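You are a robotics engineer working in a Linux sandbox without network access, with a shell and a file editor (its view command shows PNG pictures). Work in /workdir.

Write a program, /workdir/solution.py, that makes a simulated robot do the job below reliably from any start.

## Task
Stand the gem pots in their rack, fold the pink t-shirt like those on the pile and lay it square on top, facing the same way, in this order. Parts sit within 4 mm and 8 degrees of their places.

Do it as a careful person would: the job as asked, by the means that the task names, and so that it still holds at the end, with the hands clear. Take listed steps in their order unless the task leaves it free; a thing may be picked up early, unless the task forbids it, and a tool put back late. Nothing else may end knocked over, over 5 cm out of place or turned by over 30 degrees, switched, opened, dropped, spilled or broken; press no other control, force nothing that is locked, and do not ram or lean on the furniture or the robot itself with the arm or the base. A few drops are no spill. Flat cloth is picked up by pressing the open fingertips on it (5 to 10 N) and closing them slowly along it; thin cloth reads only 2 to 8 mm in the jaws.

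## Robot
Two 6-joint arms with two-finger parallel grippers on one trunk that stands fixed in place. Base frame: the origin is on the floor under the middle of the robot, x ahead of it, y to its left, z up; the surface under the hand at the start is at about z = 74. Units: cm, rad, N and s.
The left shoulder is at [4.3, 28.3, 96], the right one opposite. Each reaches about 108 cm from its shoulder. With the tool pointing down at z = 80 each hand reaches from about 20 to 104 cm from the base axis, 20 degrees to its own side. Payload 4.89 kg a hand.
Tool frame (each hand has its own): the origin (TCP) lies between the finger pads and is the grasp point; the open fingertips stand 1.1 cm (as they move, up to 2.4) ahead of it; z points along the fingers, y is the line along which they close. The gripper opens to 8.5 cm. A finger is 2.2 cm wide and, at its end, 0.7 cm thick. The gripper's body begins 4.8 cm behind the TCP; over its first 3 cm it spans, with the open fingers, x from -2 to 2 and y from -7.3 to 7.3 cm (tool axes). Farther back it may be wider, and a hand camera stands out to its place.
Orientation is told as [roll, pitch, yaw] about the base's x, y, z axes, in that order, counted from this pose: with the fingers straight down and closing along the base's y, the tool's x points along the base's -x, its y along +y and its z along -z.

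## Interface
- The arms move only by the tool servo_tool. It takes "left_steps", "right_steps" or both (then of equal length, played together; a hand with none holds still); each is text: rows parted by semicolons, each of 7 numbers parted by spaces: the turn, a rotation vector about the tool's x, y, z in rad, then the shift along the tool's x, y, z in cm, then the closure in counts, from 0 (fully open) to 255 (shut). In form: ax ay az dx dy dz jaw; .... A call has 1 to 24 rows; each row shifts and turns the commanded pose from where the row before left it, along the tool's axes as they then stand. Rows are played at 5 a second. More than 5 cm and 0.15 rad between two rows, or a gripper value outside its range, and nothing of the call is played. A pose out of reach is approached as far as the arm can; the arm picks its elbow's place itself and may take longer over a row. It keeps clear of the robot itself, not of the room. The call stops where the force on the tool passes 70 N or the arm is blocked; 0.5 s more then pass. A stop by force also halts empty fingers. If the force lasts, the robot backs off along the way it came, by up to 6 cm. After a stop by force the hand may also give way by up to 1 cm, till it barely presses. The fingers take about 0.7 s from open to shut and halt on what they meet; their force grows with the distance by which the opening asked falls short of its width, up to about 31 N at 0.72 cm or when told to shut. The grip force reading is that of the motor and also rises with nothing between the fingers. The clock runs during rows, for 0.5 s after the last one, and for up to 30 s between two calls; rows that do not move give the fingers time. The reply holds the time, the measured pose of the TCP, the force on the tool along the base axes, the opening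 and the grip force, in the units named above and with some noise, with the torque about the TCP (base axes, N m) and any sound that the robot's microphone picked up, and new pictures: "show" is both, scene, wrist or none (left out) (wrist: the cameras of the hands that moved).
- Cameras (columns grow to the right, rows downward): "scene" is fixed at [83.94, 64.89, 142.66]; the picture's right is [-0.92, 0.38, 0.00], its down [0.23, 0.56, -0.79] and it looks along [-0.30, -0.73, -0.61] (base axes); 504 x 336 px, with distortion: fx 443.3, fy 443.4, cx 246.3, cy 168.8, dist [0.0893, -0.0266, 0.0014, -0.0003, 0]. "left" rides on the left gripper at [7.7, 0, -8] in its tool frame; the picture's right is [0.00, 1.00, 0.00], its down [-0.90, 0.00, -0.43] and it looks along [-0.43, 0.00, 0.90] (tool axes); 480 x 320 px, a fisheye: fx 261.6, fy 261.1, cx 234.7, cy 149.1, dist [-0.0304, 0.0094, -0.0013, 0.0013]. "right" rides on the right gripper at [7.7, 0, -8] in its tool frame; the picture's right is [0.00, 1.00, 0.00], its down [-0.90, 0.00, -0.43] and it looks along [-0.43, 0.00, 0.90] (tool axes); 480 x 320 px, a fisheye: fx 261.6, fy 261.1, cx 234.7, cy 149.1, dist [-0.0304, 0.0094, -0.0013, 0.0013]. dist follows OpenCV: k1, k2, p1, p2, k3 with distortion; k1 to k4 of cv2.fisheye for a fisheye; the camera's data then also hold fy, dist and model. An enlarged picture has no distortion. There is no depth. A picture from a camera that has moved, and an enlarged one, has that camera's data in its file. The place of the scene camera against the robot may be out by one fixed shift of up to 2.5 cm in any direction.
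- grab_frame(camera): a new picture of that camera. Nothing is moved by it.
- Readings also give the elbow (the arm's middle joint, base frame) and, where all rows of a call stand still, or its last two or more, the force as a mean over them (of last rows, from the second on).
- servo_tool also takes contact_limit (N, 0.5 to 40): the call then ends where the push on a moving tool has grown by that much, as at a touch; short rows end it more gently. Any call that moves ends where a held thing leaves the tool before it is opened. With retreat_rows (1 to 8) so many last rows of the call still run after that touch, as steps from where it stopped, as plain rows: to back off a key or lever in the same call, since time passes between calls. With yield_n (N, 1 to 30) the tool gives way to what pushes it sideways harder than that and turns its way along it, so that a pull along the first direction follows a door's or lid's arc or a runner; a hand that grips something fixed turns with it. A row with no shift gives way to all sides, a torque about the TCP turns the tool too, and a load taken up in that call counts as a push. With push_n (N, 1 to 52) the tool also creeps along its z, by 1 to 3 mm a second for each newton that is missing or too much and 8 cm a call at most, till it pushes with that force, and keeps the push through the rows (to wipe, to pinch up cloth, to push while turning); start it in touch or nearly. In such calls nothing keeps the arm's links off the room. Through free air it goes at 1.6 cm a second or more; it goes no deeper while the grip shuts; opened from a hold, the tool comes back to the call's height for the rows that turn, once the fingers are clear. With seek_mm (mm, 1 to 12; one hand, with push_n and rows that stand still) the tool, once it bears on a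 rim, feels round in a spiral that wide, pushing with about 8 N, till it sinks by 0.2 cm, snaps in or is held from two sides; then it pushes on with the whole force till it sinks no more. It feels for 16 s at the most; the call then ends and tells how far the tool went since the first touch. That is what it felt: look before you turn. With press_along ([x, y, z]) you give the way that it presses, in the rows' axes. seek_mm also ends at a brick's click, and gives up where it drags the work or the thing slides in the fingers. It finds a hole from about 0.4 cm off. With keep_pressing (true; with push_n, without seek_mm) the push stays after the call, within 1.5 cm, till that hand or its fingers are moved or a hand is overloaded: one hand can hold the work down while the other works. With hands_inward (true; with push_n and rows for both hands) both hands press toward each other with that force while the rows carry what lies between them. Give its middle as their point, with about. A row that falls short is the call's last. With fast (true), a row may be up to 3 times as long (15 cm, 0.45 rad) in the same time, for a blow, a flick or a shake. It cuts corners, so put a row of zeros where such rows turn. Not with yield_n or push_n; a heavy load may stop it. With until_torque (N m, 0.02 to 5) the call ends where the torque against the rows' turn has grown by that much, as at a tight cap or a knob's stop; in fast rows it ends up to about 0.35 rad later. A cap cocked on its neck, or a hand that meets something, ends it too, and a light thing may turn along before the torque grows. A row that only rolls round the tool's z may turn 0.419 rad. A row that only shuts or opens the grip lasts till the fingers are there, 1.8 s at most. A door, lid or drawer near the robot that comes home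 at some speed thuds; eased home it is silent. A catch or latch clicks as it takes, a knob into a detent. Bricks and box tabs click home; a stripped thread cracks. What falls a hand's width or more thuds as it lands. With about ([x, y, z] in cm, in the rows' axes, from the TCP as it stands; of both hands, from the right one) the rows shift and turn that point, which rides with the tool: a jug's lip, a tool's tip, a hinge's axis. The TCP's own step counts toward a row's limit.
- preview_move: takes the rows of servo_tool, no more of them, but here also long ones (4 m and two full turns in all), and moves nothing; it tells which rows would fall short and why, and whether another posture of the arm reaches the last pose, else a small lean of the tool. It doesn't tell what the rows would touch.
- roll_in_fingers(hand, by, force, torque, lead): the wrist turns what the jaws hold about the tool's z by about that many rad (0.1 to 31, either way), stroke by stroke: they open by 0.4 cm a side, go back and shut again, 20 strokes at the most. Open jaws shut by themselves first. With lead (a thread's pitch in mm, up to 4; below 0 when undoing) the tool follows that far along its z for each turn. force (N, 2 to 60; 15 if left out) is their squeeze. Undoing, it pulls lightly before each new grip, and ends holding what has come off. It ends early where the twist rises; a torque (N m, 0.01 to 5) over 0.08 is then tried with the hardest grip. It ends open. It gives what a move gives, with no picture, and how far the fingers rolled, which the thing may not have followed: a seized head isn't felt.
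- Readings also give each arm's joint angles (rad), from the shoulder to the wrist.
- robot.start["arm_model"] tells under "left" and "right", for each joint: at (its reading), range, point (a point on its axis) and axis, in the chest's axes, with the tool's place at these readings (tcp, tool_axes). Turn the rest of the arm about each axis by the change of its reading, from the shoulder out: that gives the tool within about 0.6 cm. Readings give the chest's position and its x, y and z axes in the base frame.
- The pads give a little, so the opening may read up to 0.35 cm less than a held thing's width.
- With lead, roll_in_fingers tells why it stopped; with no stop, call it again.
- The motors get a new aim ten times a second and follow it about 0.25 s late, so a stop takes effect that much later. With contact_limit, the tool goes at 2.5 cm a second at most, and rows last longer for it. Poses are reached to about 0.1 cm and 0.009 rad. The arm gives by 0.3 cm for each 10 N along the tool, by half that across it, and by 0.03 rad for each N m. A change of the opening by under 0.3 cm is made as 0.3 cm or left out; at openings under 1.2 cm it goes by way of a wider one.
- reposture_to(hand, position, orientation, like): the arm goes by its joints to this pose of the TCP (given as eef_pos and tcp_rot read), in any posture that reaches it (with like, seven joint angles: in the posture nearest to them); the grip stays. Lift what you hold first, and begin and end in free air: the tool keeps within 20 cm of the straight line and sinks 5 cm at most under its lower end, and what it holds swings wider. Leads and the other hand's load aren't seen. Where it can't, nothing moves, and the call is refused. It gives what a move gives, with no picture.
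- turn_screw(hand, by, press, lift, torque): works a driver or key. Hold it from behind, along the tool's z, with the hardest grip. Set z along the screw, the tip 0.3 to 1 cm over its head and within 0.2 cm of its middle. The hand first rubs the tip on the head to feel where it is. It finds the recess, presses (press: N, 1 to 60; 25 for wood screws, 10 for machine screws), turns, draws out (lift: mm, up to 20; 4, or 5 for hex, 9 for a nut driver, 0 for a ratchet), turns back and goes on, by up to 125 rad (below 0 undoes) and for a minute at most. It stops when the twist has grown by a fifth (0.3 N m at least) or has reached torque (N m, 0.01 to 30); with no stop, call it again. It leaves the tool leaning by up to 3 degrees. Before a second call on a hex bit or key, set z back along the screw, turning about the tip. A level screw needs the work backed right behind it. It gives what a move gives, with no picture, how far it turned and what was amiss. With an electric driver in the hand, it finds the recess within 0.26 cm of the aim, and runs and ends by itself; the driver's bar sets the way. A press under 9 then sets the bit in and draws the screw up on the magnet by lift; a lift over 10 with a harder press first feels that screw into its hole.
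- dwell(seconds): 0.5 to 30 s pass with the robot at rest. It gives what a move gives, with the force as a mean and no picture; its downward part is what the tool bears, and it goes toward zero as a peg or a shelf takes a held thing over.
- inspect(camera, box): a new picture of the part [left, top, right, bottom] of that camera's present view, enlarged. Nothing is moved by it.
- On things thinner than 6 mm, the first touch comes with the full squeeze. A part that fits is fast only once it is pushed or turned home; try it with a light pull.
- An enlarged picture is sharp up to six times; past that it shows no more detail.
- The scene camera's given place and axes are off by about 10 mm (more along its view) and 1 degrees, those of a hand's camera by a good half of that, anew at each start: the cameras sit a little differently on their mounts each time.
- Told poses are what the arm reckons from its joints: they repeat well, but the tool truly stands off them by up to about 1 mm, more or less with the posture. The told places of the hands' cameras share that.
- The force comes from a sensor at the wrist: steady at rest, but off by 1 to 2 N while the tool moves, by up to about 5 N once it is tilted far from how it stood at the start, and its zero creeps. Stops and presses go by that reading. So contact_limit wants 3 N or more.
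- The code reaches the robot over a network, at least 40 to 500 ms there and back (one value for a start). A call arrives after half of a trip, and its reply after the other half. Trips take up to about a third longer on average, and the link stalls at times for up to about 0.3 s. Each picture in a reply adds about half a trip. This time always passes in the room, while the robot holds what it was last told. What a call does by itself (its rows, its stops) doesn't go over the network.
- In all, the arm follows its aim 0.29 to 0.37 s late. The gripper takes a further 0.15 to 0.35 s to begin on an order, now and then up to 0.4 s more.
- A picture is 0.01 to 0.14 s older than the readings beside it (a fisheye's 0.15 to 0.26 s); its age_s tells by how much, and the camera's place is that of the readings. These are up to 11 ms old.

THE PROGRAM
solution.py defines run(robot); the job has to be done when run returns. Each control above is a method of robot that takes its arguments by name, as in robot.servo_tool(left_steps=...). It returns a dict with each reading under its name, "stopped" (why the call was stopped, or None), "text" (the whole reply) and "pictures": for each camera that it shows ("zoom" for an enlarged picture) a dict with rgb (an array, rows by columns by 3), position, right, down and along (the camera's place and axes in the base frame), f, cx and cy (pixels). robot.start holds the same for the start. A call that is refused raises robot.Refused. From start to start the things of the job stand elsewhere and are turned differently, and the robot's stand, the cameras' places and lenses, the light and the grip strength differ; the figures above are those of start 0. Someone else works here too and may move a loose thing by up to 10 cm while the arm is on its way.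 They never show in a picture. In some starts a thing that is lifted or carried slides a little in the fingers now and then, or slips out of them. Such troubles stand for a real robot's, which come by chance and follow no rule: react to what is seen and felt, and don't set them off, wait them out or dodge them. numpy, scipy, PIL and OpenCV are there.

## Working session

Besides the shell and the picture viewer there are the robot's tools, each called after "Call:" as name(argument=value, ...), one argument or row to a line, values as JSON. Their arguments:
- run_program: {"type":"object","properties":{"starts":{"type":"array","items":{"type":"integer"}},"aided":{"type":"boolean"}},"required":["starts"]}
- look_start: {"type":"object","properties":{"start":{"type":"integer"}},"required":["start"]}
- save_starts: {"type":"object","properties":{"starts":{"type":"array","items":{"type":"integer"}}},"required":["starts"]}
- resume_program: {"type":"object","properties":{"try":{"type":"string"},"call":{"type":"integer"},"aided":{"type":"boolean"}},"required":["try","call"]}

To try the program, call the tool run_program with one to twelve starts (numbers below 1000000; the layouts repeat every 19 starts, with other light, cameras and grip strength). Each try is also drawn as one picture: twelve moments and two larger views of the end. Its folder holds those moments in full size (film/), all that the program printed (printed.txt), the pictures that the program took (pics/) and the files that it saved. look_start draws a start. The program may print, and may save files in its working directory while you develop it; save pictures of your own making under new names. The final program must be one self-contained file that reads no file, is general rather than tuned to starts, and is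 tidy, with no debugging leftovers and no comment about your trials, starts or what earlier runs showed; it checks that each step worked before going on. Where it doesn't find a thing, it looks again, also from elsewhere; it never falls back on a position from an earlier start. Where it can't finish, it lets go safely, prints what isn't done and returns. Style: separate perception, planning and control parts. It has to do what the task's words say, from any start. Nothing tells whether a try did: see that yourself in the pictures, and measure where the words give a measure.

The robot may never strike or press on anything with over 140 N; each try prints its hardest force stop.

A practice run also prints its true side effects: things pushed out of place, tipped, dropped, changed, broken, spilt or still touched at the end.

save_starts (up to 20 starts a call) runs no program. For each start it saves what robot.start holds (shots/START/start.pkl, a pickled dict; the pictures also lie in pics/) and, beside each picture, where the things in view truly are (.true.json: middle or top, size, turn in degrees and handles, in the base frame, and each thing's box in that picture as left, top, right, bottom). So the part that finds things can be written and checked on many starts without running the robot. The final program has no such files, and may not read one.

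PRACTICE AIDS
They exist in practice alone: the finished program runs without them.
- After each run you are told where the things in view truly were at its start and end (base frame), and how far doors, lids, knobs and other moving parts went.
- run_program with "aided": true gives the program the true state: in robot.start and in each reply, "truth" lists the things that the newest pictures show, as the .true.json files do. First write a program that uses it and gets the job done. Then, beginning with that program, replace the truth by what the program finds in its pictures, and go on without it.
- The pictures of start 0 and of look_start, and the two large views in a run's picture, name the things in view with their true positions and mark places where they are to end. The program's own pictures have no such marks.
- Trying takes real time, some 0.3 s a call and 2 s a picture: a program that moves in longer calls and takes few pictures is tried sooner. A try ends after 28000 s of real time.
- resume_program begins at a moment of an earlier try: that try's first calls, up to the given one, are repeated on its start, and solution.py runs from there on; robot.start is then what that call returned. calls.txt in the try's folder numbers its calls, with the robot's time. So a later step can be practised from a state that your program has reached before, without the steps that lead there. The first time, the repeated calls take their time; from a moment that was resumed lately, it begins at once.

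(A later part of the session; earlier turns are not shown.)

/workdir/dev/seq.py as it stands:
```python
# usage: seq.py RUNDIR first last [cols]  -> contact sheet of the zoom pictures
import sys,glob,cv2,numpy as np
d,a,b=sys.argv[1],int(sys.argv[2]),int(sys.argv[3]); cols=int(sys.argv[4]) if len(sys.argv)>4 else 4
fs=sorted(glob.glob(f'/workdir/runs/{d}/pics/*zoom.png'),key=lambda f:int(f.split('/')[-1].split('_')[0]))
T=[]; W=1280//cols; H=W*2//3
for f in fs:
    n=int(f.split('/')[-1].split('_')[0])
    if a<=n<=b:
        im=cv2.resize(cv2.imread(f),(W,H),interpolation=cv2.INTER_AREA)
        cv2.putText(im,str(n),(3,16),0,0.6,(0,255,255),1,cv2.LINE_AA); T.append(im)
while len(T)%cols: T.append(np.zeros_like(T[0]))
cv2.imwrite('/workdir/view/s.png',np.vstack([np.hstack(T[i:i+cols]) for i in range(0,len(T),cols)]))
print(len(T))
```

Call:
run_program(
  starts=[112,113,114,115,116,117,118,119,120,125,126,130],
)

```text
start 112: the program ran to its end; ended at 563 s after 249 calls; force stops 0; side effects: none; picture: runs/044_start112/film.png
truly, at the start (base frame, cm): pot rack middle [85.4, -7.0, 74.8], turned -151.0 degrees; gem pot middle [60.0, -11.1, 75.9], turned -47.0 degrees; gem pot middle [51.7, -4.9, 75.9], turned 136.0 degrees; gem pot middle [68.6, -5.1, 75.9], turned -101.0 degrees; pink t-shirt middle [66.8, 25.9, 76.6], its own corners (two of the hem, then the upper outer ends) [[68.1, 24.6, 74.1], [67.2, 31.3, 74.1], [66.5, 35.4, 74.5], [70.1, 16.6, 74.1]], the middle of its top edge [71.1, 36.6, 74.1], 24% lying open; folded green t-shirt middle [55.0, -26.7, 77.1], turned -93.0 degrees; folded white t-shirt middle [56.0, -26.7, 75.0], turned -96.0 degrees; wide petal ring middle [50.8, -46.7, 75.1], turned -80.0 degrees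; wide petal ring middle [65.8, -46.7, 75.1], turned -90.0 degrees
truly, at the end (base frame, cm): pot rack middle [85.4, -7.0, 74.8], turned -151.0 degrees; gem pot middle [79.5, -10.3, 76.5], turned -143.0 degrees; gem pot middle [91.4, -3.7, 76.5], turned 119.0 degrees; gem pot middle [85.4, -7.0, 76.5], turned -158.0 degrees; pink t-shirt middle [53.5, -26.9, 79.4], its own corners (two of the hem, then the upper outer ends) [[63.5, -26.7, 79.2], [62.9, -29.8, 78.5], [52.2, -26.1, 79.6], [56.3, -31.1, 79.3]], the middle of its top edge [64.3, -27.5, 79.2], 27% lying open; wide petal ring middle [50.8, -46.7, 75.1], turned -80.0 degrees; wide petal ring middle [50.9, -60.6, 75.1], turned -60.0 degrees; folded green t-shirt middle [55.0, -26.8, 77.1], turned -93.0 degrees; wide petal ring middle [65.8, -46.7, 75.1], turned -90.0 degrees; folded white t-shirt middle [56.0, -26.7, 75.0], turned -96.0 degrees; stamen ring middle [47.8, -71.5, 74.5], turned -90.0 degrees; leaf pair middle [67.8, -58.0, 74.6], turned 0.0 degrees
Shirt: there is no cloth between the fingers

start 113: the program ran to its end; ended at 444 s after 218 calls; force stops 0; side effects: none; picture: runs/044_start113/film.png
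truly, at the start (base frame, cm): pot rack middle [87.7, -21.2, 74.8], turned -77.0 degrees; gem pot middle [49.4, -11.2, 75.9], turned -48.0 degrees; gem pot middle [70.5, -1.8, 75.9], turned 139.0 degrees; gem pot middle [58.6, 5.9, 75.9], turned -77.0 degrees; pink t-shirt middle [65.1, 20.7, 76.6], its own corners (two of the hem, then the upper outer ends) [[66.9, 20.1, 74.1], [63.1, 25.6, 74.1], [60.7, 29.1, 74.5], [72.3, 13.8, 74.1]], the middle of its top edge [64.2, 32.1, 74.1], 24% lying open; folded green t-shirt middle [56.0, -26.9, 77.1], turned -94.0 degrees; folded white t-shirt middle [57.0, -27.0, 75.0], turned -97.0 degrees; wide petal ring middle [60.8, -46.6, 75.1], turned -90.0 degrees; wide petal ring middle [45.8, -46.6, 75.1], turned -80.0 degrees; leaf pair middle [62.8, -58.0, 74.6], turned 0.0 degrees; wide petal ring middle [45.9, -60.6, 75.1], turned -60.0 degrees
truly, at the end (base frame, cm): pot rack middle [87.7, -21.2, 74.8], turned -77.0 degrees; gem pot middle [86.0, -14.6, 76.5], turned -88.0 degrees; gem pot middle [87.7, -21.2, 76.5], turned 151.0 degrees; gem pot middle [89.2, -28.0, 76.5], turned -67.0 degrees; pink t-shirt middle [54.5, -26.8, 79.4], its own corners (two of the hem, then the upper outer ends) [[65.7, -24.9, 79.7], [65.0, -29.8, 78.6], [54.8, -21.6, 79.5], [56.9, -30.7, 79.1]], the middle of its top edge [64.4, -27.6, 79.0], 27% lying open; wide petal ring middle [45.8, -46.6, 75.1], turned -80.0 degrees; wide petal ring middle [45.9, -60.6, 75.1], turned -60.0 degrees; wide petal ring middle [60.8, -46.6, 75.1], turned -90.0 degrees; folded green t-shirt middle [56.0, -26.9, 77.1], turned -94.0 degrees; leaf pair middle [62.8, -58.0, 74.6], turned 0.0 degrees; folded white t-shirt middle [57.0, -27.0, 75.0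], turned -97.0 degrees; stamen ring middle [42.8, -71.5, 74.5], turned -90.0 degrees

start 114: the program ran to its end; ended at 429 s after 217 calls; force stops 0; side effects: none; picture: runs/044_start114/film.png
truly, at the start (base frame, cm): pot rack middle [83.2, -12.9, 74.8], turned 13.0 degrees; gem pot middle [35.7, -8.8, 75.9], turned -45.0 degrees; gem pot middle [53.6, -7.8, 75.9], turned -96.0 degrees; gem pot middle [65.0, -8.9, 75.9], turned 172.0 degrees; pink t-shirt middle [51.3, 19.5, 76.6], its own corners (two of the hem, then the upper outer ends) [[52.9, 18.6, 74.1], [50.4, 24.8, 74.1], [48.8, 28.7, 74.5], [56.7, 11.3, 74.1]], the middle of its top edge [52.9, 30.9, 74.1], 24% lying open; folded green t-shirt middle [45.5, -32.7, 77.1], turned -86.0 degrees; wide petal ring middle [55.8, -51.6, 75.1], turned -90.0 degrees; folded white t-shirt middle [46.7, -32.1, 75.0], turned -89.0 degrees; wide petal ring middle [40.8, -51.6, 75.1], turned -80.0 degrees; leaf pair middle [57.8, -63.0, 74.6], turned 0.0 degrees
truly, at the end (base frame, cm): pot rack middle [83.2, -12.9, 74.8], turned 13.0 degrees; gem pot middle [76.6, -14.4, 76.5], turned -119.0 degrees; gem pot middle [83.2, -12.8, 76.5], turned -171.0 degrees; gem pot middle [89.8, -11.3, 76.5], turned 97.0 degrees; pink t-shirt middle [44.6, -32.8, 79.4], its own corners (two of the hem, then the upper outer ends) [[55.3, -28.7, 79.2], [54.3, -34.7, 78.5], [45.1, -27.1, 79.5], [46.3, -38.6, 79.1]], the middle of its top edge [55.1, -32.9, 78.6], 27% lying open; wide petal ring middle [40.8, -51.6, 75.1], turned -80.0 degrees; folded green t-shirt middle [45.5, -32.7, 77.1], turned -86.0 degrees; wide petal ring middle [55.8, -51.6, 75.1], turned -90.0 degrees; folded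 white t-shirt middle [46.7, -32.1, 75.0], turned -89.0 degrees; wide petal ring middle [40.9, -65.6, 75.1], turned -60.0 degrees; leaf pair middle [57.8, -63.0, 74.6], turned 0.0 degrees

start 115: the program ran to its end; ended at 405 s after 205 calls; force stops 0; side effects: none; picture: runs/044_start115/film.png
truly, at the start (base frame, cm): pot rack middle [71.0, -20.5, 74.8], turned 82.0 degrees; gem pot middle [64.9, 0.6, 75.9], turned 32.0 degrees; gem pot middle [35.1, 0.8, 75.9], turned 138.0 degrees; gem pot middle [43.8, -3.4, 75.9], turned -127.0 degrees; pink t-shirt middle [48.5, 21.6, 76.6], its own corners (two of the hem, then the upper outer ends) [[50.0, 20.5, 74.1], [48.2, 26.9, 74.1], [47.1, 31.0, 74.5], [52.9, 12.8, 74.1]], the middle of its top edge [51.4, 32.7, 74.1], 24% lying open; folded green t-shirt middle [46.2, -27.1, 77.1], turned -90.0 degrees; folded white t-shirt middle [47.2, -26.8, 75.0], turned -92.0 degrees; wide petal ring middle [55.8, -46.6, 75.1], turned -90.0 degrees; wide petal ring middle [40.8, -46.6, 75.1], turned -80.0 degrees; leaf pair middle [57.8, -58.0, 74.6], turned 0.0 degrees
truly, at the end (base frame, cm): pot rack middle [71.0, -20.5, 74.8], turned 82.0 degrees; gem pot middle [71.0, -20.3, 76.5], turned 27.0 degrees; gem pot middle [70.0, -27.1, 76.5], turned 132.0 degrees; gem pot middle [71.9, -13.6, 76.5], turned -132.0 degrees; pink t-shirt middle [44.0, -27.0, 79.4], its own corners (two of the hem, then the upper outer ends) [[54.1, -23.4, 79.0], [52.7, -30.1, 79.3], [45.2, -23.3, 79.4], [46.9, -31.2, 79.2]], the middle of its top edge [55.1, -27.5, 78.7], 27% lying open; wide petal ring middle [40.8, -46.6, 75.1], turned -80.0 degrees; wide petal ring middle [55.8, -46.6, 75.1],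 turned -90.0 degrees; wide petal ring middle [40.9, -60.6, 75.1], turned -60.0 degrees; folded green t-shirt middle [46.2, -27.1, 77.1], turned -90.0 degrees; leaf pair middle [57.8, -58.0, 74.6], turned 0.0 degrees; folded white t-shirt middle [47.2, -26.8, 75.0], turned -92.0 degrees; stamen ring middle [37.8, -71.5, 74.5], turned -90.0 degrees

start 116: the program ran to its end; ended at 645 s after 330 calls; force stops 0; side effects: none; picture: runs/044_start116/film.png
truly, at the start (base frame, cm): pot rack middle [84.9, -14.4, 74.8], turned 65.0 degrees; gem pot middle [50.1, 0.0, 75.9], turned -82.0 degrees; gem pot middle [64.5, 8.8, 75.9], turned 142.0 degrees; gem pot middle [58.1, 0.8, 75.9], turned -136.0 degrees; pink t-shirt middle [64.8, 27.7, 76.6], its own corners (two of the hem, then the upper outer ends) [[66.4, 26.9, 74.1], [63.7, 33.0, 74.1], [61.8, 36.8, 74.5], [70.6, 19.7, 74.1]], the middle of its top edge [65.9, 39.2, 74.1], 24% lying open; folded green t-shirt middle [51.6, -20.3, 77.1], turned -83.0 degrees; folded white t-shirt middle [52.8, -19.4, 75.0], turned -86.0 degrees; wide petal ring middle [60.8, -41.7, 75.1], turned -90.0 degrees; wide petal ring middle [45.8, -41.7, 75.1], turned -80.0 degrees
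truly, at the end (base frame, cm): pot rack middle [84.9, -14.4, 74.8], turned 65.0 degrees; gem pot middle [60.8, -7.8, 76.5], turned -62.0 degrees; gem pot middle [64.5, 8.8, 75.9], turned 142.0 degrees; gem pot middle [84.8, -14.4, 76.5], turned -159.0 degrees; pink t-shirt middle [64.8, 27.7, 76.6], its own corners (two of the hem, then the upper outer ends) [[66.4, 26.9, 74.1], [63.7, 33.0, 74.1], [61.8, 36.8, 74.5], [70.6, 19.7, 74.1]], the middle of its top edge [65.9, 39.2, 74.1], 24% lying open; wide petal ring middle [45.8, -41.7, 75.1], turned -80.0 degrees; wide petal ring middle [45.9, -55.6, 75.1], turned -60.0 degrees; wide petal ring middle [60.8, -41.7, 75.1], turned -90.0 degrees; leaf pair middle [62.8, -53.0, 74.6], turned 0.0 degrees; stamen ring middle [42.8, -66.5, 74.5], turned -90.0 degrees; folded green t-shirt middle [51.6, -20.3, 77.1], turned -83.0 degrees; folded white t-shirt middle [52.8, -19.4, 75.0], turned -86.0 degrees
Pots: a move was stopped: stopped in row 7 (right hand): the held thing left the tool; the commanded pose is now the measured one
Pots: a pot could not be picked up
Pots: a pot could not be picked up
Pots: a pot could not be picked up
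Pots: a pot could not be picked up
Pots: a pot could not be picked up
Pots: a pot could not be picked up
Pots: a pot could not be picked up
Pots: a pot could not be picked up
Not done: standing the pots in the rack and folding the shirt onto the pile (not all pots stand in the rack).

start 117: the program ran to its end; ended at 477 s after 224 calls; force stops 0; side effects: none; picture: runs/044_start117/film.png
truly, at the start (base frame, cm): pot rack middle [91.7, -30.7, 74.8], turned 70.0 degrees; gem pot middle [60.7, -20.3, 75.9], turned 85.0 degrees; gem pot middle [72.7, -7.9, 75.9], turned 117.0 degrees; gem pot middle [81.7, -15.2, 75.9], turned 74.0 degrees; pink t-shirt middle [64.0, 16.8, 76.6], its own corners (two of the hem, then the upper outer ends) [[65.6, 15.7, 74.1], [63.6, 22.1, 74.1], [62.4, 26.1, 74.5], [68.7, 8.1, 74.1]], the middle of its top edge [66.7, 28.0, 74.1], 24% lying open; folded green t-shirt middle [57.7, -35.9, 77.1], turned -89.0 degrees; folded white t-shirt middle [58.8, -35.5, 75.0], turned -91.0 degrees; wide petal ring middle [50.9, -56.6, 75.1], turned -80.0 degrees; wide petal ring middle [65.8, -56.6, 75.1], turned -90.0 degrees; wide petal ring middle [50.9, -70.6, 75.1], turned -60.0 degrees
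truly, at the end (base frame, cm): pot rack middle [91.7, -30.7, 74.8], turned 70.0 degrees; gem pot middle [89.3, -37.1, 76.5], turned -7.0 degrees; gem pot middle [91.6, -30.8, 76.5], turned 77.0 degrees; gem pot middle [94.0, -24.3, 76.5], turned 59.0 degrees; pink t-shirt middle [56.6, -35.9, 79.4], its own corners (two of the hem, then the upper outer ends) [[67.3, -32.8, 79.7], [66.7, -37.9, 79.7], [58.9, -34.7, 81.0], [58.6, -38.1, 79.7]], the middle of its top edge [66.7, -35.6, 78.8], 27% lying open; wide petal ring middle [50.9, -56.6, 75.1], turned -80.0 degrees; folded green t-shirt middle [57.8, -35.9, 77.1], turned -89.0 degrees; folded white t-shirt middle [58.8, -35.5, 75.0], turned -91.0 degrees; wide petal ring middle [65.8, -56.6, 75.1], turned -90.0 degrees; wide petal ring middle [50.9, -70.6, 75.1], turned -60.0 degrees
Pots: no pot is between the fingers

start 118: the program ran to its end; ended at 464 s after 232 calls; force stops 0; side effects: none; picture: runs/044_start118/film.png
truly, at the start (base frame, cm): pot rack middle [80.0, -18.5, 74.8], turned 45.0 degrees; gem pot middle [49.5, -4.2, 75.9], turned 144.0 degrees; gem pot middle [57.3, -3.9, 75.9], turned 146.0 degrees; gem pot middle [34.1, 1.9, 75.9], turned 108.0 degrees; pink t-shirt middle [55.1, 27.7, 76.6], its own corners (two of the hem, then the upper outer ends) [[57.0, 27.5, 74.1], [52.1, 32.1, 74.1], [49.0, 34.9, 74.5], [63.6, 22.5, 74.1]], the middle of its top edge [51.8, 38.7, 74.1], 24% lying open; wide petal ring middle [50.8, -41.6, 75.1], turned -90.0 degrees; folded green t-shirt middle [42.0, -22.4, 77.1], turned -87.0 degrees; leaf pair middle [52.8, -53.0, 74.6], turned 0.0 degrees; folded white t-shirt middle [43.2, -21.8, 75.0], turned -90.0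 degrees
truly, at the end (base frame, cm): pot rack middle [80.0, -18.5, 74.8], turned 45.0 degrees; gem pot middle [79.9, -18.5, 76.5], turned 124.0 degrees; gem pot middle [75.2, -23.4, 76.5], turned 100.0 degrees; gem pot middle [84.8, -13.7, 76.5], turned 59.0 degrees; pink t-shirt middle [40.8, -22.5, 79.3], its own corners (two of the hem, then the upper outer ends) [[50.8, -20.3, 79.4], [50.4, -25.1, 79.6], [42.9, -22.7, 80.1], [43.0, -26.0, 79.0]], the middle of its top edge [51.3, -21.5, 79.6], 27% lying open; wide petal ring middle [50.8, -41.6, 75.1], turned -90.0 degrees; wide petal ring middle [35.8, -41.7, 75.1], turned -80.0 degrees; leaf pair middle [52.8, -53.0, 74.6], turned 0.0 degrees; wide petal ring middle [35.9, -55.6, 75.1], turned -60.0 degrees; folded green t-shirt middle [42.0, -22.4, 77.1], turned -87.0 degrees; stamen ring middle [32.8, -66.5, 74.5], turned -90.0 degrees; folded white t-shirt middle [43.2, -21.8, 75.0], turned -90.0 degrees; stem planter middle [51.8, -76.5, 84.7], turned -90.0 degrees
Pots: no pot is between the fingers

start 119: the program ran to its end; ended at 430 s after 229 calls; force stops 0; side effects: none; picture: runs/044_start119/film.png
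truly, at the start (base frame, cm): pot rack middle [86.4, -13.0, 74.8], turned -61.0 degrees; gem pot middle [45.2, 3.2, 75.9], turned 139.0 degrees; gem pot middle [58.0, -4.5, 75.9], turned 166.0 degrees; gem pot middle [67.2, -4.5, 75.9], turned 102.0 degrees; pink t-shirt middle [69.0, 13.6, 76.6], its own corners (two of the hem, then the upper outer ends) [[70.8, 13.1, 74.1], [66.8, 18.5, 74.1], [64.3, 21.8, 74.5], [76.3, 7.0, 74.1]], the middle of its top edge [67.7, 25.0, 74.1], 24% lying open; folded green t-shirt middle [54.5, -26.7, 77.1], turned -94.0 degrees; folded white t-shirt middle [55.5, -26.8, 75.0], turned -97.0 degrees; wide petal ring middle [65.8, -51.7, 75.1], turned -90.0 degrees; wide petal ring middle [50.8, -51.7, 75.1], turned -80.0 degrees
truly, at the end (base frame, cm): pot rack middle [86.4, -13.0, 74.8], turned -61.0 degrees; gem pot middle [89.7, -19.0, 76.5], turned -153.0 degrees; gem pot middle [83.1, -7.1, 76.5], turned -165.0 degrees; gem pot middle [86.4, -13.0, 76.5], turned 136.0 degrees; pink t-shirt middle [53.3, -26.5, 79.4], its own corners (two of the hem, then the upper outer ends) [[63.9, -23.9, 79.1], [63.2, -28.5, 79.3], [56.0, -22.5, 79.5], [54.1, -31.0, 79.0]], the middle of its top edge [62.9, -27.3, 78.8], 26% lying open; wide petal ring middle [50.8, -51.7, 75.1], turned -80.0 degrees; folded green t-shirt middle [54.5, -26.7, 77.1], turned -94.0 degrees; wide petal ring middle [50.9, -65.6, 75.1], turned -60.0 degrees; wide petal ring middle [65.8, -51.7, 75.1], turned -90.0 degrees; folded white t-shirt middle [55.5, -26.8, 75.0], turned -97.0 degrees; leaf pair middle [67.8, -63.0, 74.6], turned 0.0 degrees; stamen ring middle [47.8, -76.5, 74.5], turned -90.0 degrees
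Pots: no pot is between the fingers

start 120: the program ran to its end; ended at 480 s after 222 calls; force stops 0; side effects: none; picture: runs/044_start120/film.png
truly, at the start (base frame, cm): pot rack middle [77.4, -12.3, 74.8], turned 31.0 degrees; gem pot middle [33.8, -5.9, 75.9], turned -173.0 degrees; gem pot middle [60.2, 4.9, 75.9], turned -4.0 degrees; gem pot middle [45.3, -3.7, 75.9], turned -49.0 degrees; pink t-shirt middle [46.6, 22.2, 76.6], its own corners (two of the hem, then the upper outer ends) [[48.2, 21.2, 74.1], [45.9, 27.5, 74.1], [44.4, 31.4, 74.5], [51.8, 13.8, 74.1]], the middle of its top edge [48.6, 33.5, 74.1], 24% lying open; folded green t-shirt middle [41.5, -24.6, 77.1], turned -100.0 degrees; folded white t-shirt middle [42.4, -24.9, 75.0], turned -102.0 degrees; wide petal ring middle [50.8, -46.7, 75.1], turned -90.0 degrees
truly, at the end (base frame, cm): pot rack middle [77.4, -12.3, 74.8], turned 31.0 degrees; gem pot middle [71.6, -15.9, 76.5], turned 130.0 degrees; gem pot middle [83.3, -8.9, 76.5], turned -62.0 degrees; gem pot middle [77.4, -12.3, 76.5], turned -106.0 degrees; pink t-shirt middle [40.4, -24.5, 79.5], its own corners (two of the hem, then the upper outer ends) [[51.8, -24.1, 79.4], [49.3, -27.1, 79.3], [41.8, -19.7, 79.5], [41.9, -29.9, 79.5]], the middle of its top edge [50.7, -26.2, 79.0], 26% lying open; wide petal ring middle [50.8, -46.7, 75.1], turned -90.0 degrees; wide petal ring middle [35.8, -46.7, 75.1], turned -80.0 degrees; leaf pair middle [52.8, -58.0, 74.6], turned 0.0 degrees; wide petal ring middle [35.9, -60.6, 75.1], turned -60.0 degrees; folded green t-shirt middle [41.5, -24.6, 77.1], turned -100.0 degrees; folded white t-shirt middle [42.4, -24.9, 75.0], turned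 -102.0 degrees; stamen ring middle [32.8, -71.5, 74.5], turned -90.0 degrees

start 125: the program ran to its end; ended at 822 s after 438 calls; force stops 0; side effects: none; picture: runs/044_start125/film.png
truly, at the start (base frame, cm): pot rack middle [75.7, 9.1, 74.8], turned 92.0 degrees; gem pot middle [44.9, 21.5, 75.9], turned 72.0 degrees; gem pot middle [58.0, 6.6, 75.9], turned 44.0 degrees; gem pot middle [49.0, 12.5, 75.9], turned -60.0 degrees; pink t-shirt middle [61.2, 36.1, 76.6], its own corners (two of the hem, then the upper outer ends) [[63.0, 36.1, 74.1], [57.8, 40.2, 74.1], [54.5, 42.8, 74.5], [70.0, 31.6, 74.1]], the middle of its top edge [56.9, 46.8, 74.1], 24% lying open; folded green t-shirt middle [50.6, -13.2, 77.1], turned -90.0 degrees; folded white t-shirt middle [51.6, -12.9, 75.0], turned -92.0 degrees; wide petal ring middle [60.8, -36.7, 75.1], turned -90.0 degrees; wide petal ring middle [45.8, -36.7, 75.1], turned -80.0 degrees
truly, at the end (base frame, cm): pot rack middle [75.8, 8.9, 74.8], turned 92.0 degrees; gem pot middle [76.1, 2.2, 76.5], turned 73.0 degrees; gem pot middle [75.7, 9.0, 76.5], turned 44.0 degrees; gem pot middle [75.6, 15.7, 76.5], turned -60.0 degrees; pink t-shirt middle [49.0, -13.4, 79.6], its own corners (two of the hem, then the upper outer ends) [[60.1, -10.5, 78.8], [58.3, -15.2, 79.7], [49.7, -15.9, 80.6], [50.3, -15.1, 79.1]], the middle of its top edge [58.5, -11.5, 78.8], 24% lying open; wide petal ring middle [45.9, -50.6, 75.1], turned -60.0 degrees; wide petal ring middle [45.8, -36.7, 75.1], turned -80.0 degrees; stamen ring middle [42.8, -61.5, 74.5], turned -90.0 degrees; leaf pair middle [62.8, -48.0, 74.6], turned 0.0 degrees; wide petal ring middle [60.8, -36.7, 75.1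], turned -90.0 degrees; stem planter middle [61.8, -71.5, 84.7], turned -90.0 degrees
Shirt: a move was stopped: stopped in row 3 (right hand): the arm was blocked (forearm on something outside); the commanded pose is now the measured one

start 126: the program ran to its end; ended at 450 s after 217 calls; force stops 0; side effects: none; picture: runs/044_start126/film.png
truly, at the start (base frame, cm): pot rack middle [91.8, -13.0, 74.8], turned -128.0 degrees; gem pot middle [48.3, 0.6, 75.9], turned -92.0 degrees; gem pot middle [54.9, -7.7, 75.9], turned 162.0 degrees; gem pot middle [77.8, -10.2, 75.9], turned -22.0 degrees; pink t-shirt middle [66.0, 12.1, 76.6], its own corners (two of the hem, then the upper outer ends) [[67.4, 10.9, 74.1], [66.3, 17.5, 74.1], [65.5, 21.6, 74.5], [69.7, 3.0, 74.1]], the middle of its top edge [70.0, 22.9, 74.1], 24% lying open; folded green t-shirt middle [59.7, -31.1, 77.1], turned -96.0 degrees; folded white t-shirt middle [60.7, -31.4, 75.0], turned -99.0 degrees; wide petal ring middle [65.8, -51.7, 75.1], turned -90.0 degrees; wide petal ring middle [50.8, -51.7, 75.1], turned -80.0 degrees; leaf pair middle [67.8, -63.0, 74.6], turned 0.0 degrees; wide petal ring middle [50.9, -65.6, 75.1], turned -60.0 degrees
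truly, at the end (base frame, cm): pot rack middle [91.7, -12.9, 74.8], turned -128.0 degrees; gem pot middle [95.7, -7.5, 76.5], turned -99.0 degrees; gem pot middle [91.7, -12.7, 76.5], turned 129.0 degrees; gem pot middle [87.5, -18.3, 76.5], turned -56.0 degrees; pink t-shirt middle [58.4, -31.0, 79.4], its own corners (two of the hem, then the upper outer ends) [[69.0, -29.3, 79.5], [67.0, -35.1, 79.5], [61.3, -26.8, 79.5], [59.3, -30.3, 78.7]], the middle of its top edge [70.2, -30.1, 79.4], 27% lying open; wide petal ring middle [50.8, -51.7, 75.1], turned -80.0 degrees; folded green t-shirt middle [59.7, -31.1, 77.1], turned -96.0 degrees; wide petal ring middle [50.9, -65.6, 75.1], turned -60.0 degrees; wide petal ring middle [65.8, -51.7, 75.1], turned -90.0 degrees; folded white t-shirt middle [60.7, -31.4, 75.0], turned -99.0 degrees; leaf pair middle [67.8, -63.0, 74.6], turned 0.0 degrees; stamen ring middle [47.8, -76.5, 74.5], turned -90.0 degrees

start 130: the program ran to its end; ended at 487 s after 271 calls; force stops 0; side effects: none; picture: runs/044_start130/film.png
truly, at the start (base frame, cm): pot rack middle [76.1, -20.9, 74.8], turned 107.0 degrees; gem pot middle [49.7, -19.0, 75.9], turned 21.0 degrees; gem pot middle [39.2, -15.2, 75.9], turned 17.0 degrees; gem pot middle [60.4, -26.4, 75.9], turned -168.0 degrees; pink t-shirt middle [54.8, 8.1, 76.6], its own corners (two of the hem, then the upper outer ends) [[56.7, 7.7, 74.1], [52.6, 13.0, 74.1], [49.9, 16.3, 74.5], [62.3, 1.7, 74.1]], the middle of its top edge [53.3, 19.5, 74.1], 24% lying open; folded green t-shirt middle [45.0, -42.5, 77.1], turned -94.0 degrees; folded white t-shirt middle [46.0, -42.6, 75.0], turned -97.0 degrees; wide petal ring middle [55.8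, -61.6, 75.1], turned -90.0 degrees; wide petal ring middle [40.9, -61.6, 75.1], turned -80.0 degrees; leaf pair middle [57.8, -73.0, 74.6], turned 0.0 degrees
truly, at the end (base frame, cm): pot rack middle [76.1, -20.9, 74.8], turned 107.0 degrees; gem pot middle [76.0, -20.9, 76.5], turned 32.0 degrees; gem pot middle [74.1, -14.4, 76.5], turned 34.0 degrees; gem pot middle [77.9, -27.5, 76.5], turned -151.0 degrees; pink t-shirt middle [43.4, -42.5, 79.7], its own corners (two of the hem, then the upper outer ends) [[46.7, -38.0, 78.5], [50.1, -45.5, 78.5], [47.1, -39.3, 79.6], [47.0, -41.6, 79.2]], the middle of its top edge [55.8, -43.3, 78.5], 27% lying open; folded green t-shirt middle [45.0, -42.5, 77.1], turned -94.0 degrees; folded white t-shirt middle [46.0, -42.6, 75.0], turned -97.0 degrees; wide petal ring middle [40.9, -61.6, 75.1], turned -80.0 degrees; wide petal ring middle [55.8, -61.6, 75.1], turned -90.0 degrees; wide petal ring middle [40.9, -75.6, 75.1], turned -60.0 degrees; leaf pair middle [57.8, -73.0, 74.6], turned 0.0 degrees
Shirt: a move was stopped: stopped in row 4 (right hand): the held thing left the tool; the commanded pose is now the measured one
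Shirt: the shirt on the pile is not square
Shirt: a part of the shirt is out of reach
Shirt: a part of the shirt is out of reach
Shirt: a part of the shirt is out of reach
Not done: folding the shirt onto the pile (the shirt does not lie folded on the pile).
```

```bash
cd /workdir; python3 dev/seq.py 044_start116 25 130 6; sed -n 20,100p runs/044_start116/calls.txt | awk '{printf "%s:%s:%s  ", $1,$2,$4}'; echo; cat src/d_plan.py | sed -n 1,175p
```

```text
36
20:40.2:inspect  21:44.0:servo_tool  22:44.3:inspect  23:46.2:servo_tool  24:48.4:servo_tool  25:50.5:servo_tool  26:52.0:servo_tool  27:55.4:servo_tool  28:55.6:inspect  29:56.1:inspect  30:57.9:servo_tool  31:59.8:servo_tool  32:62.7:servo_tool  33:64.5:servo_tool  34:66.4:servo_tool  35:68.3:servo_tool  36:68.6:inspect  37:72.3:servo_tool  38:72.7:inspect  39:74.6:servo_tool  40:76.8:servo_tool  41:79.7:servo_tool  42:81.3:servo_tool  43:83.5:servo_tool  44:85.9:servo_tool  45:87.1:servo_tool  46:89.8:servo_tool  47:90.1:inspect  48:93.7:servo_tool  49:93.9:inspect  50:94.4:inspect  51:94.9:preview_move  52:99.9:servo_tool  53:100.2:inspect  54:103.9:servo_tool  55:104.2:inspect  56:108.0:servo_tool  57:108.4:inspect  58:112.1:servo_tool  59:112.4:inspect  60:116.2:servo_tool  61:116.4:inspect  62:120.2:servo_tool  63:120.5:inspect  64:124.2:servo_tool  65:124.5:inspect  66:128.3:servo_tool  67:128.6:inspect  68:132.3:servo_tool  69:132.7:inspect  70:136.5:servo_tool  71:136.8:inspect  72:140.6:servo_tool  73:140.8:inspect  74:144.6:servo_tool  75:144.8:inspect  76:148.6:servo_tool  77:148.9:inspect  78:152.7:servo_tool  79:152.9:inspect  80:155.3:servo_tool  81:157.9:servo_tool  82:158.2:inspect  83:161.8:servo_tool  84:162.2:inspect  85:162.7:inspect  86:163.3:preview_move  87:168.3:servo_tool  88:168.6:inspect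  89:172.4:servo_tool  90:172.7:inspect  91:176.5:servo_tool  92:176.8:inspect  93:180.6:servo_tool  94:180.8:inspect  95:184.6:servo_tool  96:184.9:inspect  97:188.7:servo_tool  98:189.0:inspect  99:192.8:servo_tool  100:193.1:inspect  


# --------------------------------------------------------------------------- planning

Pose = namedtuple("Pose", "position axes opening")
Room = namedtuple("Room", "z near far left rack pile")
Pinch = namedtuple("Pinch", "xy yaw lean")

PARKED = {hand: Pose(np.array([45.0, 47.0 * SIDE[hand], 108.0]), FINGERS_DOWN, FULL_OPENING)
          for hand in HANDS}
LEANS = np.arange(0.0, 0.56, 0.05)              # with the camera on the low side of the hand
FAR_LEANS = -np.arange(0.6, 0.91, 0.1)          # with the camera on its high side
EASY_REACH = 97.0               # from the arm's base to a pinch, with a moderate lean
CARRY_HEIGHT = 46.0             # of the fingertips, with the shirt hanging from them
FOLD_ALLOWANCE = 2.0            # cloth that a crease and a pinch use up
PRESSED_PACKET = 0.8            # the thickness of the halved shirt under a fingertip
TRAILING = 0.6                  # lean of the fingers toward the robot, which keeps the wrists off it
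FOLD_BITE = 1.25                # from an edge to the pinch that folds it in


def within_reach(hand, position, axes):
    wrist = position - HAND_LENGTH * axes[:, 2] - ARM_BASE[hand]
    swing = np.arcsin(min(ARM_OFFSET / max(length(wrist[:2]), 1e-6), 1.0))
    outward = at_height(heading(bearing(wrist) + SIDE[hand] * swing), 0.0)
    link = unit(np.cross(axes[:, 2], np.cross(UP, outward)))
    end = wrist - WRIST_LINK * link
    return np.hypot(end @ outward, end[2]) < ARM_LENGTH


def fingertip_lead(opening):
    """How far the fingertips stand ahead of the TCP; they swing forward as the jaws shut."""
    return TIP - 5.67 + np.sqrt(5.7 ** 2 - (opening / 2 - 0.59) ** 2)


def tip_pose(tip, axes, opening):
    return Pose(np.asarray(tip, float) - TIP * axes[:, 2], axes, opening)


def reaching(hand, tip, axes, opening):
    """The pose that puts the fingertips at a point, leaning outward no more than needed."""
    outward = unit((np.asarray(tip) - ARM_BASE[hand])[:2])
    for lean in np.arange(0.0, 1.0, 0.02):
        pose = tip_pose(tip, leaned(axes, outward, lean), opening)
        if within_reach(hand, pose.position, pose.axes):
            break
    return pose


def looking(hand, point, height, opening, yaw=0.0, lean=-0.15):
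    """A pose with the camera over a point, or as near to that as the arm gets."""
    outward = unit((np.asarray(point) - ARM_BASE[hand])[:2])
    for back in np.arange(0.0, height, 1.0):
        axes = leaned(fingers_down(yaw, lean), outward, np.arctan(back / height))
        position = point + at_height(-back * outward, height) - axes @ CAMERA_AT
        if within_reach(hand, position, axes):
            break
    return Pose(position, axes, opening)


def distance_from_base(hand, points):
    return length(np.asarray(points, float)[..., :2] - ARM_BASE[hand][:2])


def free_space(room, points):
    """How far points lie from the rack and the pile, and inside the table's edges."""
    points = np.asarray(points, float)
    return np.min([box_distance(room.rack, RACK_HALF, points),
                   box_distance(room.pile.frame, room.pile.half + 1.0, points),
                   points[..., 0] - room.near, room.far - points[..., 0],
                   room.left - points[..., 1], points[..., 1] - room.pile.frame.y], axis=0)


def wells_of(rack):
    return rack.out([(u, 0.0) for u in WELLS])


def peering(lean):
    """How far past a well the hand goes for its camera to see the well behind a held pot."""
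    return max(4.0 - 14.0 * lean, 0.0)


def plan_pot(room, pot, well, others):
    """The hand, the lean of its fingers and its yaws at the pot and at the well."""
    yaws = np.arange(-1.5, 1.51, 0.1)

    def crowding(yaw):
        fingers = pot + np.outer([-4.5, 4.5], heading(yaw + np.pi / 2))
        gaps = [box_distance(room.rack, RACK_HALF, fingers),
                box_distance(room.pile.frame, room.pile.half + 1.0, fingers)]
        gaps += [length(fingers - other) - LID_RADIUS for other in others]
        return max(3.0 - np.min(gaps), 0.0) + 0.2 * abs(yaw)

    def hidden(yaw):
        return abs(np.cos(yaw - room.rack.angle)) + 0.4 * abs(yaw)

    def reaches(hand, xy, yaw, lean):
        ahead = xy + peering(lean) * heading(yaw)
        return within_reach(hand, at_height(ahead, room.z + 13.0), fingers_down(yaw, lean))

    for lean in LEANS:
        for hand in sorted(HANDS, key=lambda hand: distance_from_base(hand, [pot, well]).max()):
            at_pot, at_well = ([yaw for yaw in yaws if reaches(hand, xy, yaw, lean)] for xy in (pot, well))
            if at_pot and at_well:
                return hand, lean, min(at_pot, key=crowding), min(at_well, key=hidden)
    raise Trouble("a pot or its well is out of reach")


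def plan_righting(room, pot, to_base, spot):
    """The hand, its pose at a fallen pot, and its pose over a spot with that pot nearly upright.

    Where the fingers cannot lean far enough for that, the pot is only brought to the spot.
    """
    hands = sorted(HANDS, key=lambda hand: distance_from_base(hand, [pot, spot]).max())
    for (lean, swing), hand, flip in product(((0.55, 1.35), (0.8, 1.35), (0.0, 0.0), (-0.45, 0.0)), hands, (1, -1)):
        yaw, leans = bearing(flip * to_base), flip * np.array([lean, lean - swing])
        grips = [at_height(pot - 0.8 * to_base, room.z + POT_MIDDLE), at_height(spot, room.z + POT_MIDDLE)]
        poses = [Pose(grip - 1.1 * axes[:, 2], axes, 7.0)
                 for grip, axes in zip(grips, (fingers_down(yaw, lean) for lean in leans))]
        if abs(yaw) < 2.2 and leans.max() <= LEANS[-1] and all(
                within_reach(hand, pose.position + UP * 9.0, pose.axes) for pose in poses):
            yield hand, *poses


def pinch_poses(pinches, z, opening):
    return {hand: tip_pose(at_height(pinch.xy, z), fingers_down(pinch.yaw, pinch.lean), opening)
            for hand, pinch in pinches.items()}


def pinch_options(hand, xy, across, z):
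    """A few distinct ways to pinch at a point, each with its cost; the jaws close near to `across`."""
    options = []
    for ideal, leans in product(wrap(bearing(across) + np.array([-0.5, 0.5]) * np.pi),
                                (LEANS, LEANS[LEANS > 0.34], FAR_LEANS)):
        ways = sorted((2.0 * abs(twist) + max(lean, -3.0 * lean) + 0.2 * abs(ideal + twist), ideal + twist, lean)
                      for twist, lean in product(np.arange(-1.35, 1.36, 0.15), leans))
        for cost, yaw, lean in ways:
            pose = tip_pose(at_height(xy, z + 3.0), fingers_down(yaw, lean), 0.0)
            if abs(yaw) < 2.5 and within_reach(hand, pose.position, pose.axes):
                options.append((cost, Pinch(xy, yaw, lean)))
                break
    return options


def ways_to_pinch(sharings, z):
    """All ways to pinch, the best first. A sharing gives each hand a spot: point, closing direction."""
    ways = []
    for sharing in sharings:
        for options in product(*(pinch_options(hand, *spot, z) for hand, spot in sharing.items())):
            costs, pinches = zip(*options)
            cost, way = sum(costs), dict(zip(sharing, pinches))
            if len(way) == 2:
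                # The hands had better not cross, nor have their cameras between them.
                span = way["left"].xy - way["right"].xy
                crowded = sum(min(-SIDE[hand] * heading(way[hand].yaw) @ unit(span), 0.0) for hand in HANDS)
                cost += -unit(span)[1] - 15.0 * crowded / length(span)
            ways.append((cost, way))
    return [way for _, way in sorted(ways, key=lambda way: way[0])]


def either_way(spots):
    return [dict(zip(HANDS, spots)), dict(zip(HANDS, spots[::-1]))]


def bite(tip, depth):
    """The spot where a tip of the cloth is pinched."""
    return tip.xy + depth * tip.inward, tip.inward


def first_tip(tips, middle, tried, goal):
    """Of the untried tips that stick out farthest, the one nearest to where it is to go."""
    tips = [tip for tip in tips if distance_from_base("left", tip.xy) < EASY_REACH + 3.0]
    tips = [tip for tip in tips if all(length(tip.xy - old) > 8.0 for old in tried)] or tips
    if not tips:
        raise Trouble("the shirt is out of reach")
    farthest = max(length(tip.xy - middle) for tip in tips)
```

View /workdir/view/s.png

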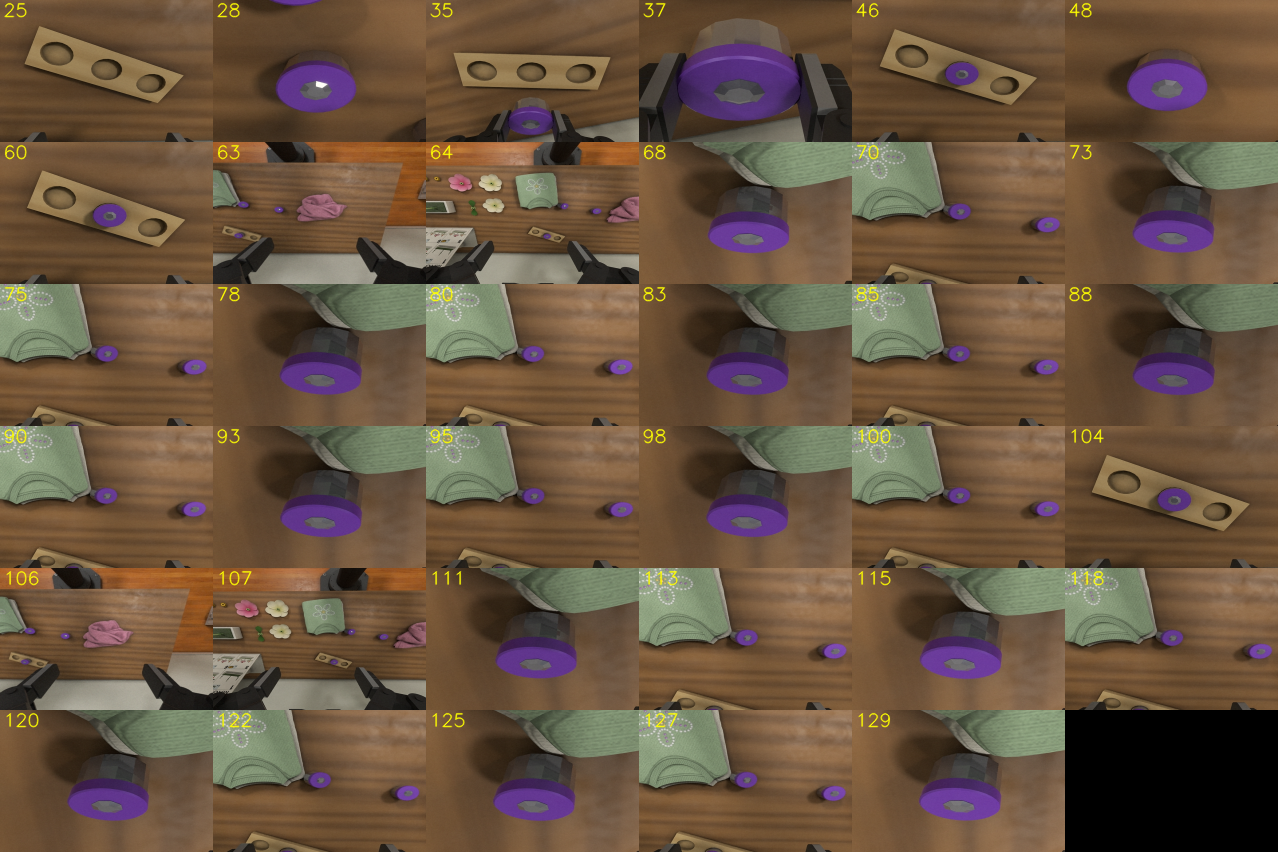

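```bash
cd /workdir; python3 dev/seq.py 044_start130 88 330 5; cp view/s.png view/s1.png; python3 dev/seq.py 044_start125 88 500 6; sed -n 175,420p src/d_plan.py; grep -v "servo_tool$\|inspect$\|preview_move$" runs/044_start125/calls.txt | head
```

```text
20
24
    farthest = max(length(tip.xy - middle) for tip in tips)
    return min((tip for tip in tips if length(tip.xy - middle) > farthest - 1.5),
               key=lambda tip: length(tip.xy - goal))


def neighbouring_tips(tips, released):
    """The tip that hung lowest in the last lay, and one a shirt's width from it; or None."""
    across = heading(bearing(released[1] - released[0]) + np.pi / 2)
    lowest = max(tips, key=lambda tip: abs((tip.xy - released[0]) @ across))
    partners = [tip for tip in tips if 27.0 < length(tip.xy - lowest.xy) < 36.0]
    untouched = [tip for tip in partners if length(np.array(released) - tip.xy).min() > 10.0]
    return [lowest, min(untouched or partners, key=lambda tip: tip.bulk)] if partners else None


def plan_place(room, shapes, duties, angles):
    """The frame where shapes (outline, margin, weight) have room and duties (hand, point, weight) are in reach."""
    xs, ys = np.arange(room.near, room.near + 40.0, 1.0), np.arange(room.pile.frame.y, room.left, 1.0)
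    origins = np.stack(np.meshgrid(xs, ys, indexing="ij"), -1).reshape(-1, 1, 2)
    best = (np.inf, None)
    for angle in angles:
        turned = Frame(0.0, 0.0, angle)
        cost = 4.0 * abs(angle - np.median(angles))
        for outline, margin, weight in shapes:
            points = along_outline(outline, 2.5)
            points = np.vstack([points, (points + points.mean(axis=0))[::2] / 2])
            space = free_space(room, origins + turned.out(points)).min(axis=1)
            cost = cost + weight * np.maximum(margin - space, 0.0)
        for hand, point, weight in duties:
            distance = distance_from_base(hand, origins[:, 0] + turned.out(point))
            strain = np.maximum(distance - EASY_REACH, 0.0)
            cost = cost + weight * strain * (1.0 + strain / 4.0) + 0.02 * distance
        if cost.min() < best[0]:
            best = (cost.min(), Frame(*origins[cost.argmin(), 0], angle))
    return best[1]


def rectangle(first, last, half_width):
    return np.array([(first, half_width), (last, half_width), (last, -half_width), (first, -half_width)])


def place_for_dragging(room):
    """Where the left hand draws the shirt out, the trailing end at the origin."""
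    run = rectangle(0.0, 46.0, 11.0)
    return plan_place(room, [(run, 4.0, 20.0), (run, 8.0, 0.15)], [("right", (0.0, 0.0), 3.0)],
                      np.pi / 2 + np.arange(-3, 4) * 0.1)


def place_for_opening(room):
    """Where both hands lay the shirt out by two tips, the trailing edge at the origin."""
    body, sleeves = rectangle(0.0, 40.0, HALF_BODY), rectangle(20.0, 40.0, 22.0)
    return plan_place(room, [(body, 4.0, 20.0), (sleeves, 2.0, 20.0), (body, 8.0, 0.15)],
                      [(hand, (36.0, 20.0 * SIDE[hand]), 1.0) for hand in HANDS], np.arange(-4, 5) * 0.1)


def place_for_folding(room):
    """Where the flat shirt is folded, the collar at the origin."""
    body = rectangle(0.0, SHIRT_LENGTH + 2.0, HALF_BODY)
    shapes = [(body, 2.5, 30.0), (body, 4.0, 3.0), (body, 8.0, 0.15),
              (SHIRT_OUTLINE, 1.5, 30.0), (SHIRT_OUTLINE, 4.0, 3.0)]
    duties = [("right", (SHIRT_LENGTH, -7.0), 3.0), ("left", (SHIRT_LENGTH, -14.0), 3.0), ("right", (12.0, 21.0), 0.05)]
    return plan_place(room, shapes, duties, np.arange(-6, 7) * 0.05)


def place_for_turning(room):
    """Where the shirt is laid crosswise, so that the hands can change corners."""
    body = rectangle(0.0, SHIRT_LENGTH + 2.0, HALF_BODY)
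    duties = [("right", (SHIRT_LENGTH, 14.0), 3.0), ("right", (0.0, -14.0), 1.0)]
    return plan_place(room, [(body, 1.5, 20.0), (body, 4.0, 1.0)], duties, -1.5 + np.arange(-2, 3) * 0.1)


class Hold(namedtuple("Hold", "offsets yaws leans")):
    """Hands that carry cloth together: each one's offset across, yaw and lean in a moving frame."""

    def poses(self, frame, z, lean=0.0):
        """`lean` swings the fingers toward the frame's first axis."""
        return {hand: reaching(hand, at_height(frame.out((0.0, offset)), z),
                               leaned(fingers_down(frame.angle + self.yaws[hand], self.leans[hand]),
                                      frame.axes[0], lean), 0.0)
                for hand, offset in self.offsets.items()}

    def widened(self, by):
        return self._replace(offsets={hand: offset + SIDE[hand] * by / 2 for hand, offset in self.offsets.items()})

    @property
    def width(self):
        return self.offsets["left"] - self.offsets["right"]


def hold_of(pinches):
    """The hold that two pinches make, and its frame; the left hand is on its left."""
    span = pinches["left"].xy - pinches["right"].xy
    frame = Frame(*(pinches["right"].xy + span / 2), wrap(bearing(span) - np.pi / 2))
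    return Hold({hand: SIDE[hand] * length(span) / 2 for hand in HANDS},
                {hand: pinches[hand].yaw - frame.angle for hand in HANDS},
                {hand: pinches[hand].lean if length(span) < 20.0 else 0.0 for hand in HANDS}), frame


def shifted(frame, u, v=0.0):
    return Frame(*frame.out((u, v)), frame.angle)


def carrying(hold, stations):
    """Poses along stations (frame, height, lean), close enough to keep the hands' spacing."""
    values = np.array([(*frame, z, lean) for frame, z, lean in stations])
    values[:, 2] = np.unwrap(values[:, 2])
    steps = []
    for first, last in zip(values[:-1], values[1:]):
        change = np.abs(last - first)
        count = int(np.ceil(max(length(change[[0, 1, 3]]) / 4.0, change[[2, 4]].max() / 0.12, 1.0)))
        steps.extend(np.linspace(first, last, count + 1)[1:])
    return [hold.poses(Frame(*step[:3]), *step[3:]) for step in steps]


def lifting(start, above, z, level=0.0):
    """The stations that lift cloth off the table, or a level over it, till it hangs at another frame."""
    return [(start, z + level, 0.0), (start, z + 8.0 + 6.0 * level, 0.0), (above, z + CARRY_HEIGHT, 0.0)]


def laying(goal, run, z, end_height):
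    """The stations that lay hanging cloth down from a frame's origin along its first axis."""
    return [(goal, z + CARRY_HEIGHT, 0.0), (goal, z + min(run, 41.0), 0.0), (shifted(goal, run), z + end_height, 0.0)]


def standing_out(cloth, frame, side, limit):
    """Where to take the sleeve and the hem of a side, as far as they are not folded in."""
    edge = flank(cloth, frame, side, 3.0, SHIRT_LENGTH + 2.0)
    out = edge[edge[:, 1] > limit]
    stations = []
    if np.any(out[:, 0] < 21.0):
        sleeve = out[out[:, 0] < 21.0]
        stations.append(min(sleeve[sleeve[:, 1].argmax(), 0] + 0.3, sleeve[-1, 0]))
    if np.any(out[:, 0] > 27.0):
        stations.append(out[-1, 0] - 1.8)
    if len(out) and not stations:
        stations.append(out[:, 0].mean())
    return [frame.out((u, side * (np.interp(u, *edge.T) - FOLD_BITE))) for u in stations]


def folding_arc(pinches, crease, z, rise):
    """Poses that carry pinched cloth in an arc over a crease, along that frame's first axis."""
    steps = []
    for share in np.linspace(0.0, 1.0, 9)[1:]:
        step = {}
        for hand, pinch in pinches.items():
            way = max(-2 * crease.into(pinch.xy)[0] - FOLD_ALLOWANCE, 2.0)
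            height = z + 0.2 + min(0.15 * way, rise) * share + 0.4 * way * np.sin(np.pi * share)
            tip = at_height(pinch.xy + crease.axes[0] * way * (1.0 - np.cos(np.pi * share)) / 2, height)
            step[hand] = reaching(hand, tip, fingers_down(pinch.yaw, pinch.lean), 0.0)
        steps.append(step)
    return steps


def scooping(hold, frame, z, opening):
    """Poses that shut the jaws on a packet's edge, tilted so that the outer fingertips sweep the table."""
    steps = []
    for gap in [*np.linspace(opening, 1.4, 9), 0.0]:
        slope = PRESSED_PACKET / (max(gap, 1.4) + FINGER_END)
        height = PRESSED_PACKET - slope * max(gap, 1.4) / 2 + fingertip_lead(gap) - TIP
        poses = hold.poses(frame, z + height, np.arcsin(slope))
        steps.append({hand: pose._replace(opening=gap) for hand, pose in poses.items()})
    return steps


def onto_pile(start, hanging, pile, z):
    """The stations that lift a packet by its collar end and draw it over the pile's near edge.

    It is left a little short, so that a stroke over its top can draw it home.
    """
    top, edge = z + PILE_HEIGHT + 0.4, -pile.half[0] - 3.5
    high = top + hanging + 7.0
    arc = np.linspace((0.0, -0.25, hanging - 1.0, -TRAILING), (2.0, np.pi / 2, hanging, 0.0), 8)
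    lay = [(shifted(pile.frame, edge + radius * np.sin(angle)), top + radius * np.cos(angle) + gap, lean)
           for gap, angle, radius, lean in arc]
    lift = [(shifted(start, hanging * (1.0 - np.cos(angle))), z + hanging * np.sin(angle), 0.0)
            for angle in np.linspace(0.0, np.pi / 2, 4)]
    lift = [(start, z + PRESSED_PACKET, 0.35), *lift[1:], (lift[-1][0], high, 0.0), (lay[0][0], high, -TRAILING)]
    return lift, lift[-1:] + lay


def brushing(pile, z):
    """Poses whose fingertips skim along the stacked shirt and tip over a collar that stands up."""
    axes = fingers_down(pile.frame.angle, -0.3)
    return [tip_pose(at_height(pile.frame.out((u, 0.0)), z + PILE_HEIGHT + height), axes, 5.0)
            for u, height in ((1.5, 10.0), (1.5, 4.8), (5.5, 2.8), (9.0, 1.8), (10.0, 5.0), (10.0, 10.0))]


STROKING = Hold({"left": 6.3, "right": -6.3}, {"left": -np.pi / 2, "right": np.pi / 2}, {"left": 0.15, "right": 0.15})


def stroke_between(packet, pile, smoothing):
    """The frames where a stroke that slides a packet home starts and ends.

    The cloth gives before it slides, so the stroke overshoots; one that starts nearer the
    collar also draws the top layer smooth.
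    """
    change = np.subtract(pile.frame, packet.frame) * (1.0 + 1.0 / misplacement(packet, pile))
    ahead = 3.5 if smoothing else 0.0
    return shifted(packet.frame, ahead), shifted(Frame(*np.add(packet.frame, change)), ahead)
```

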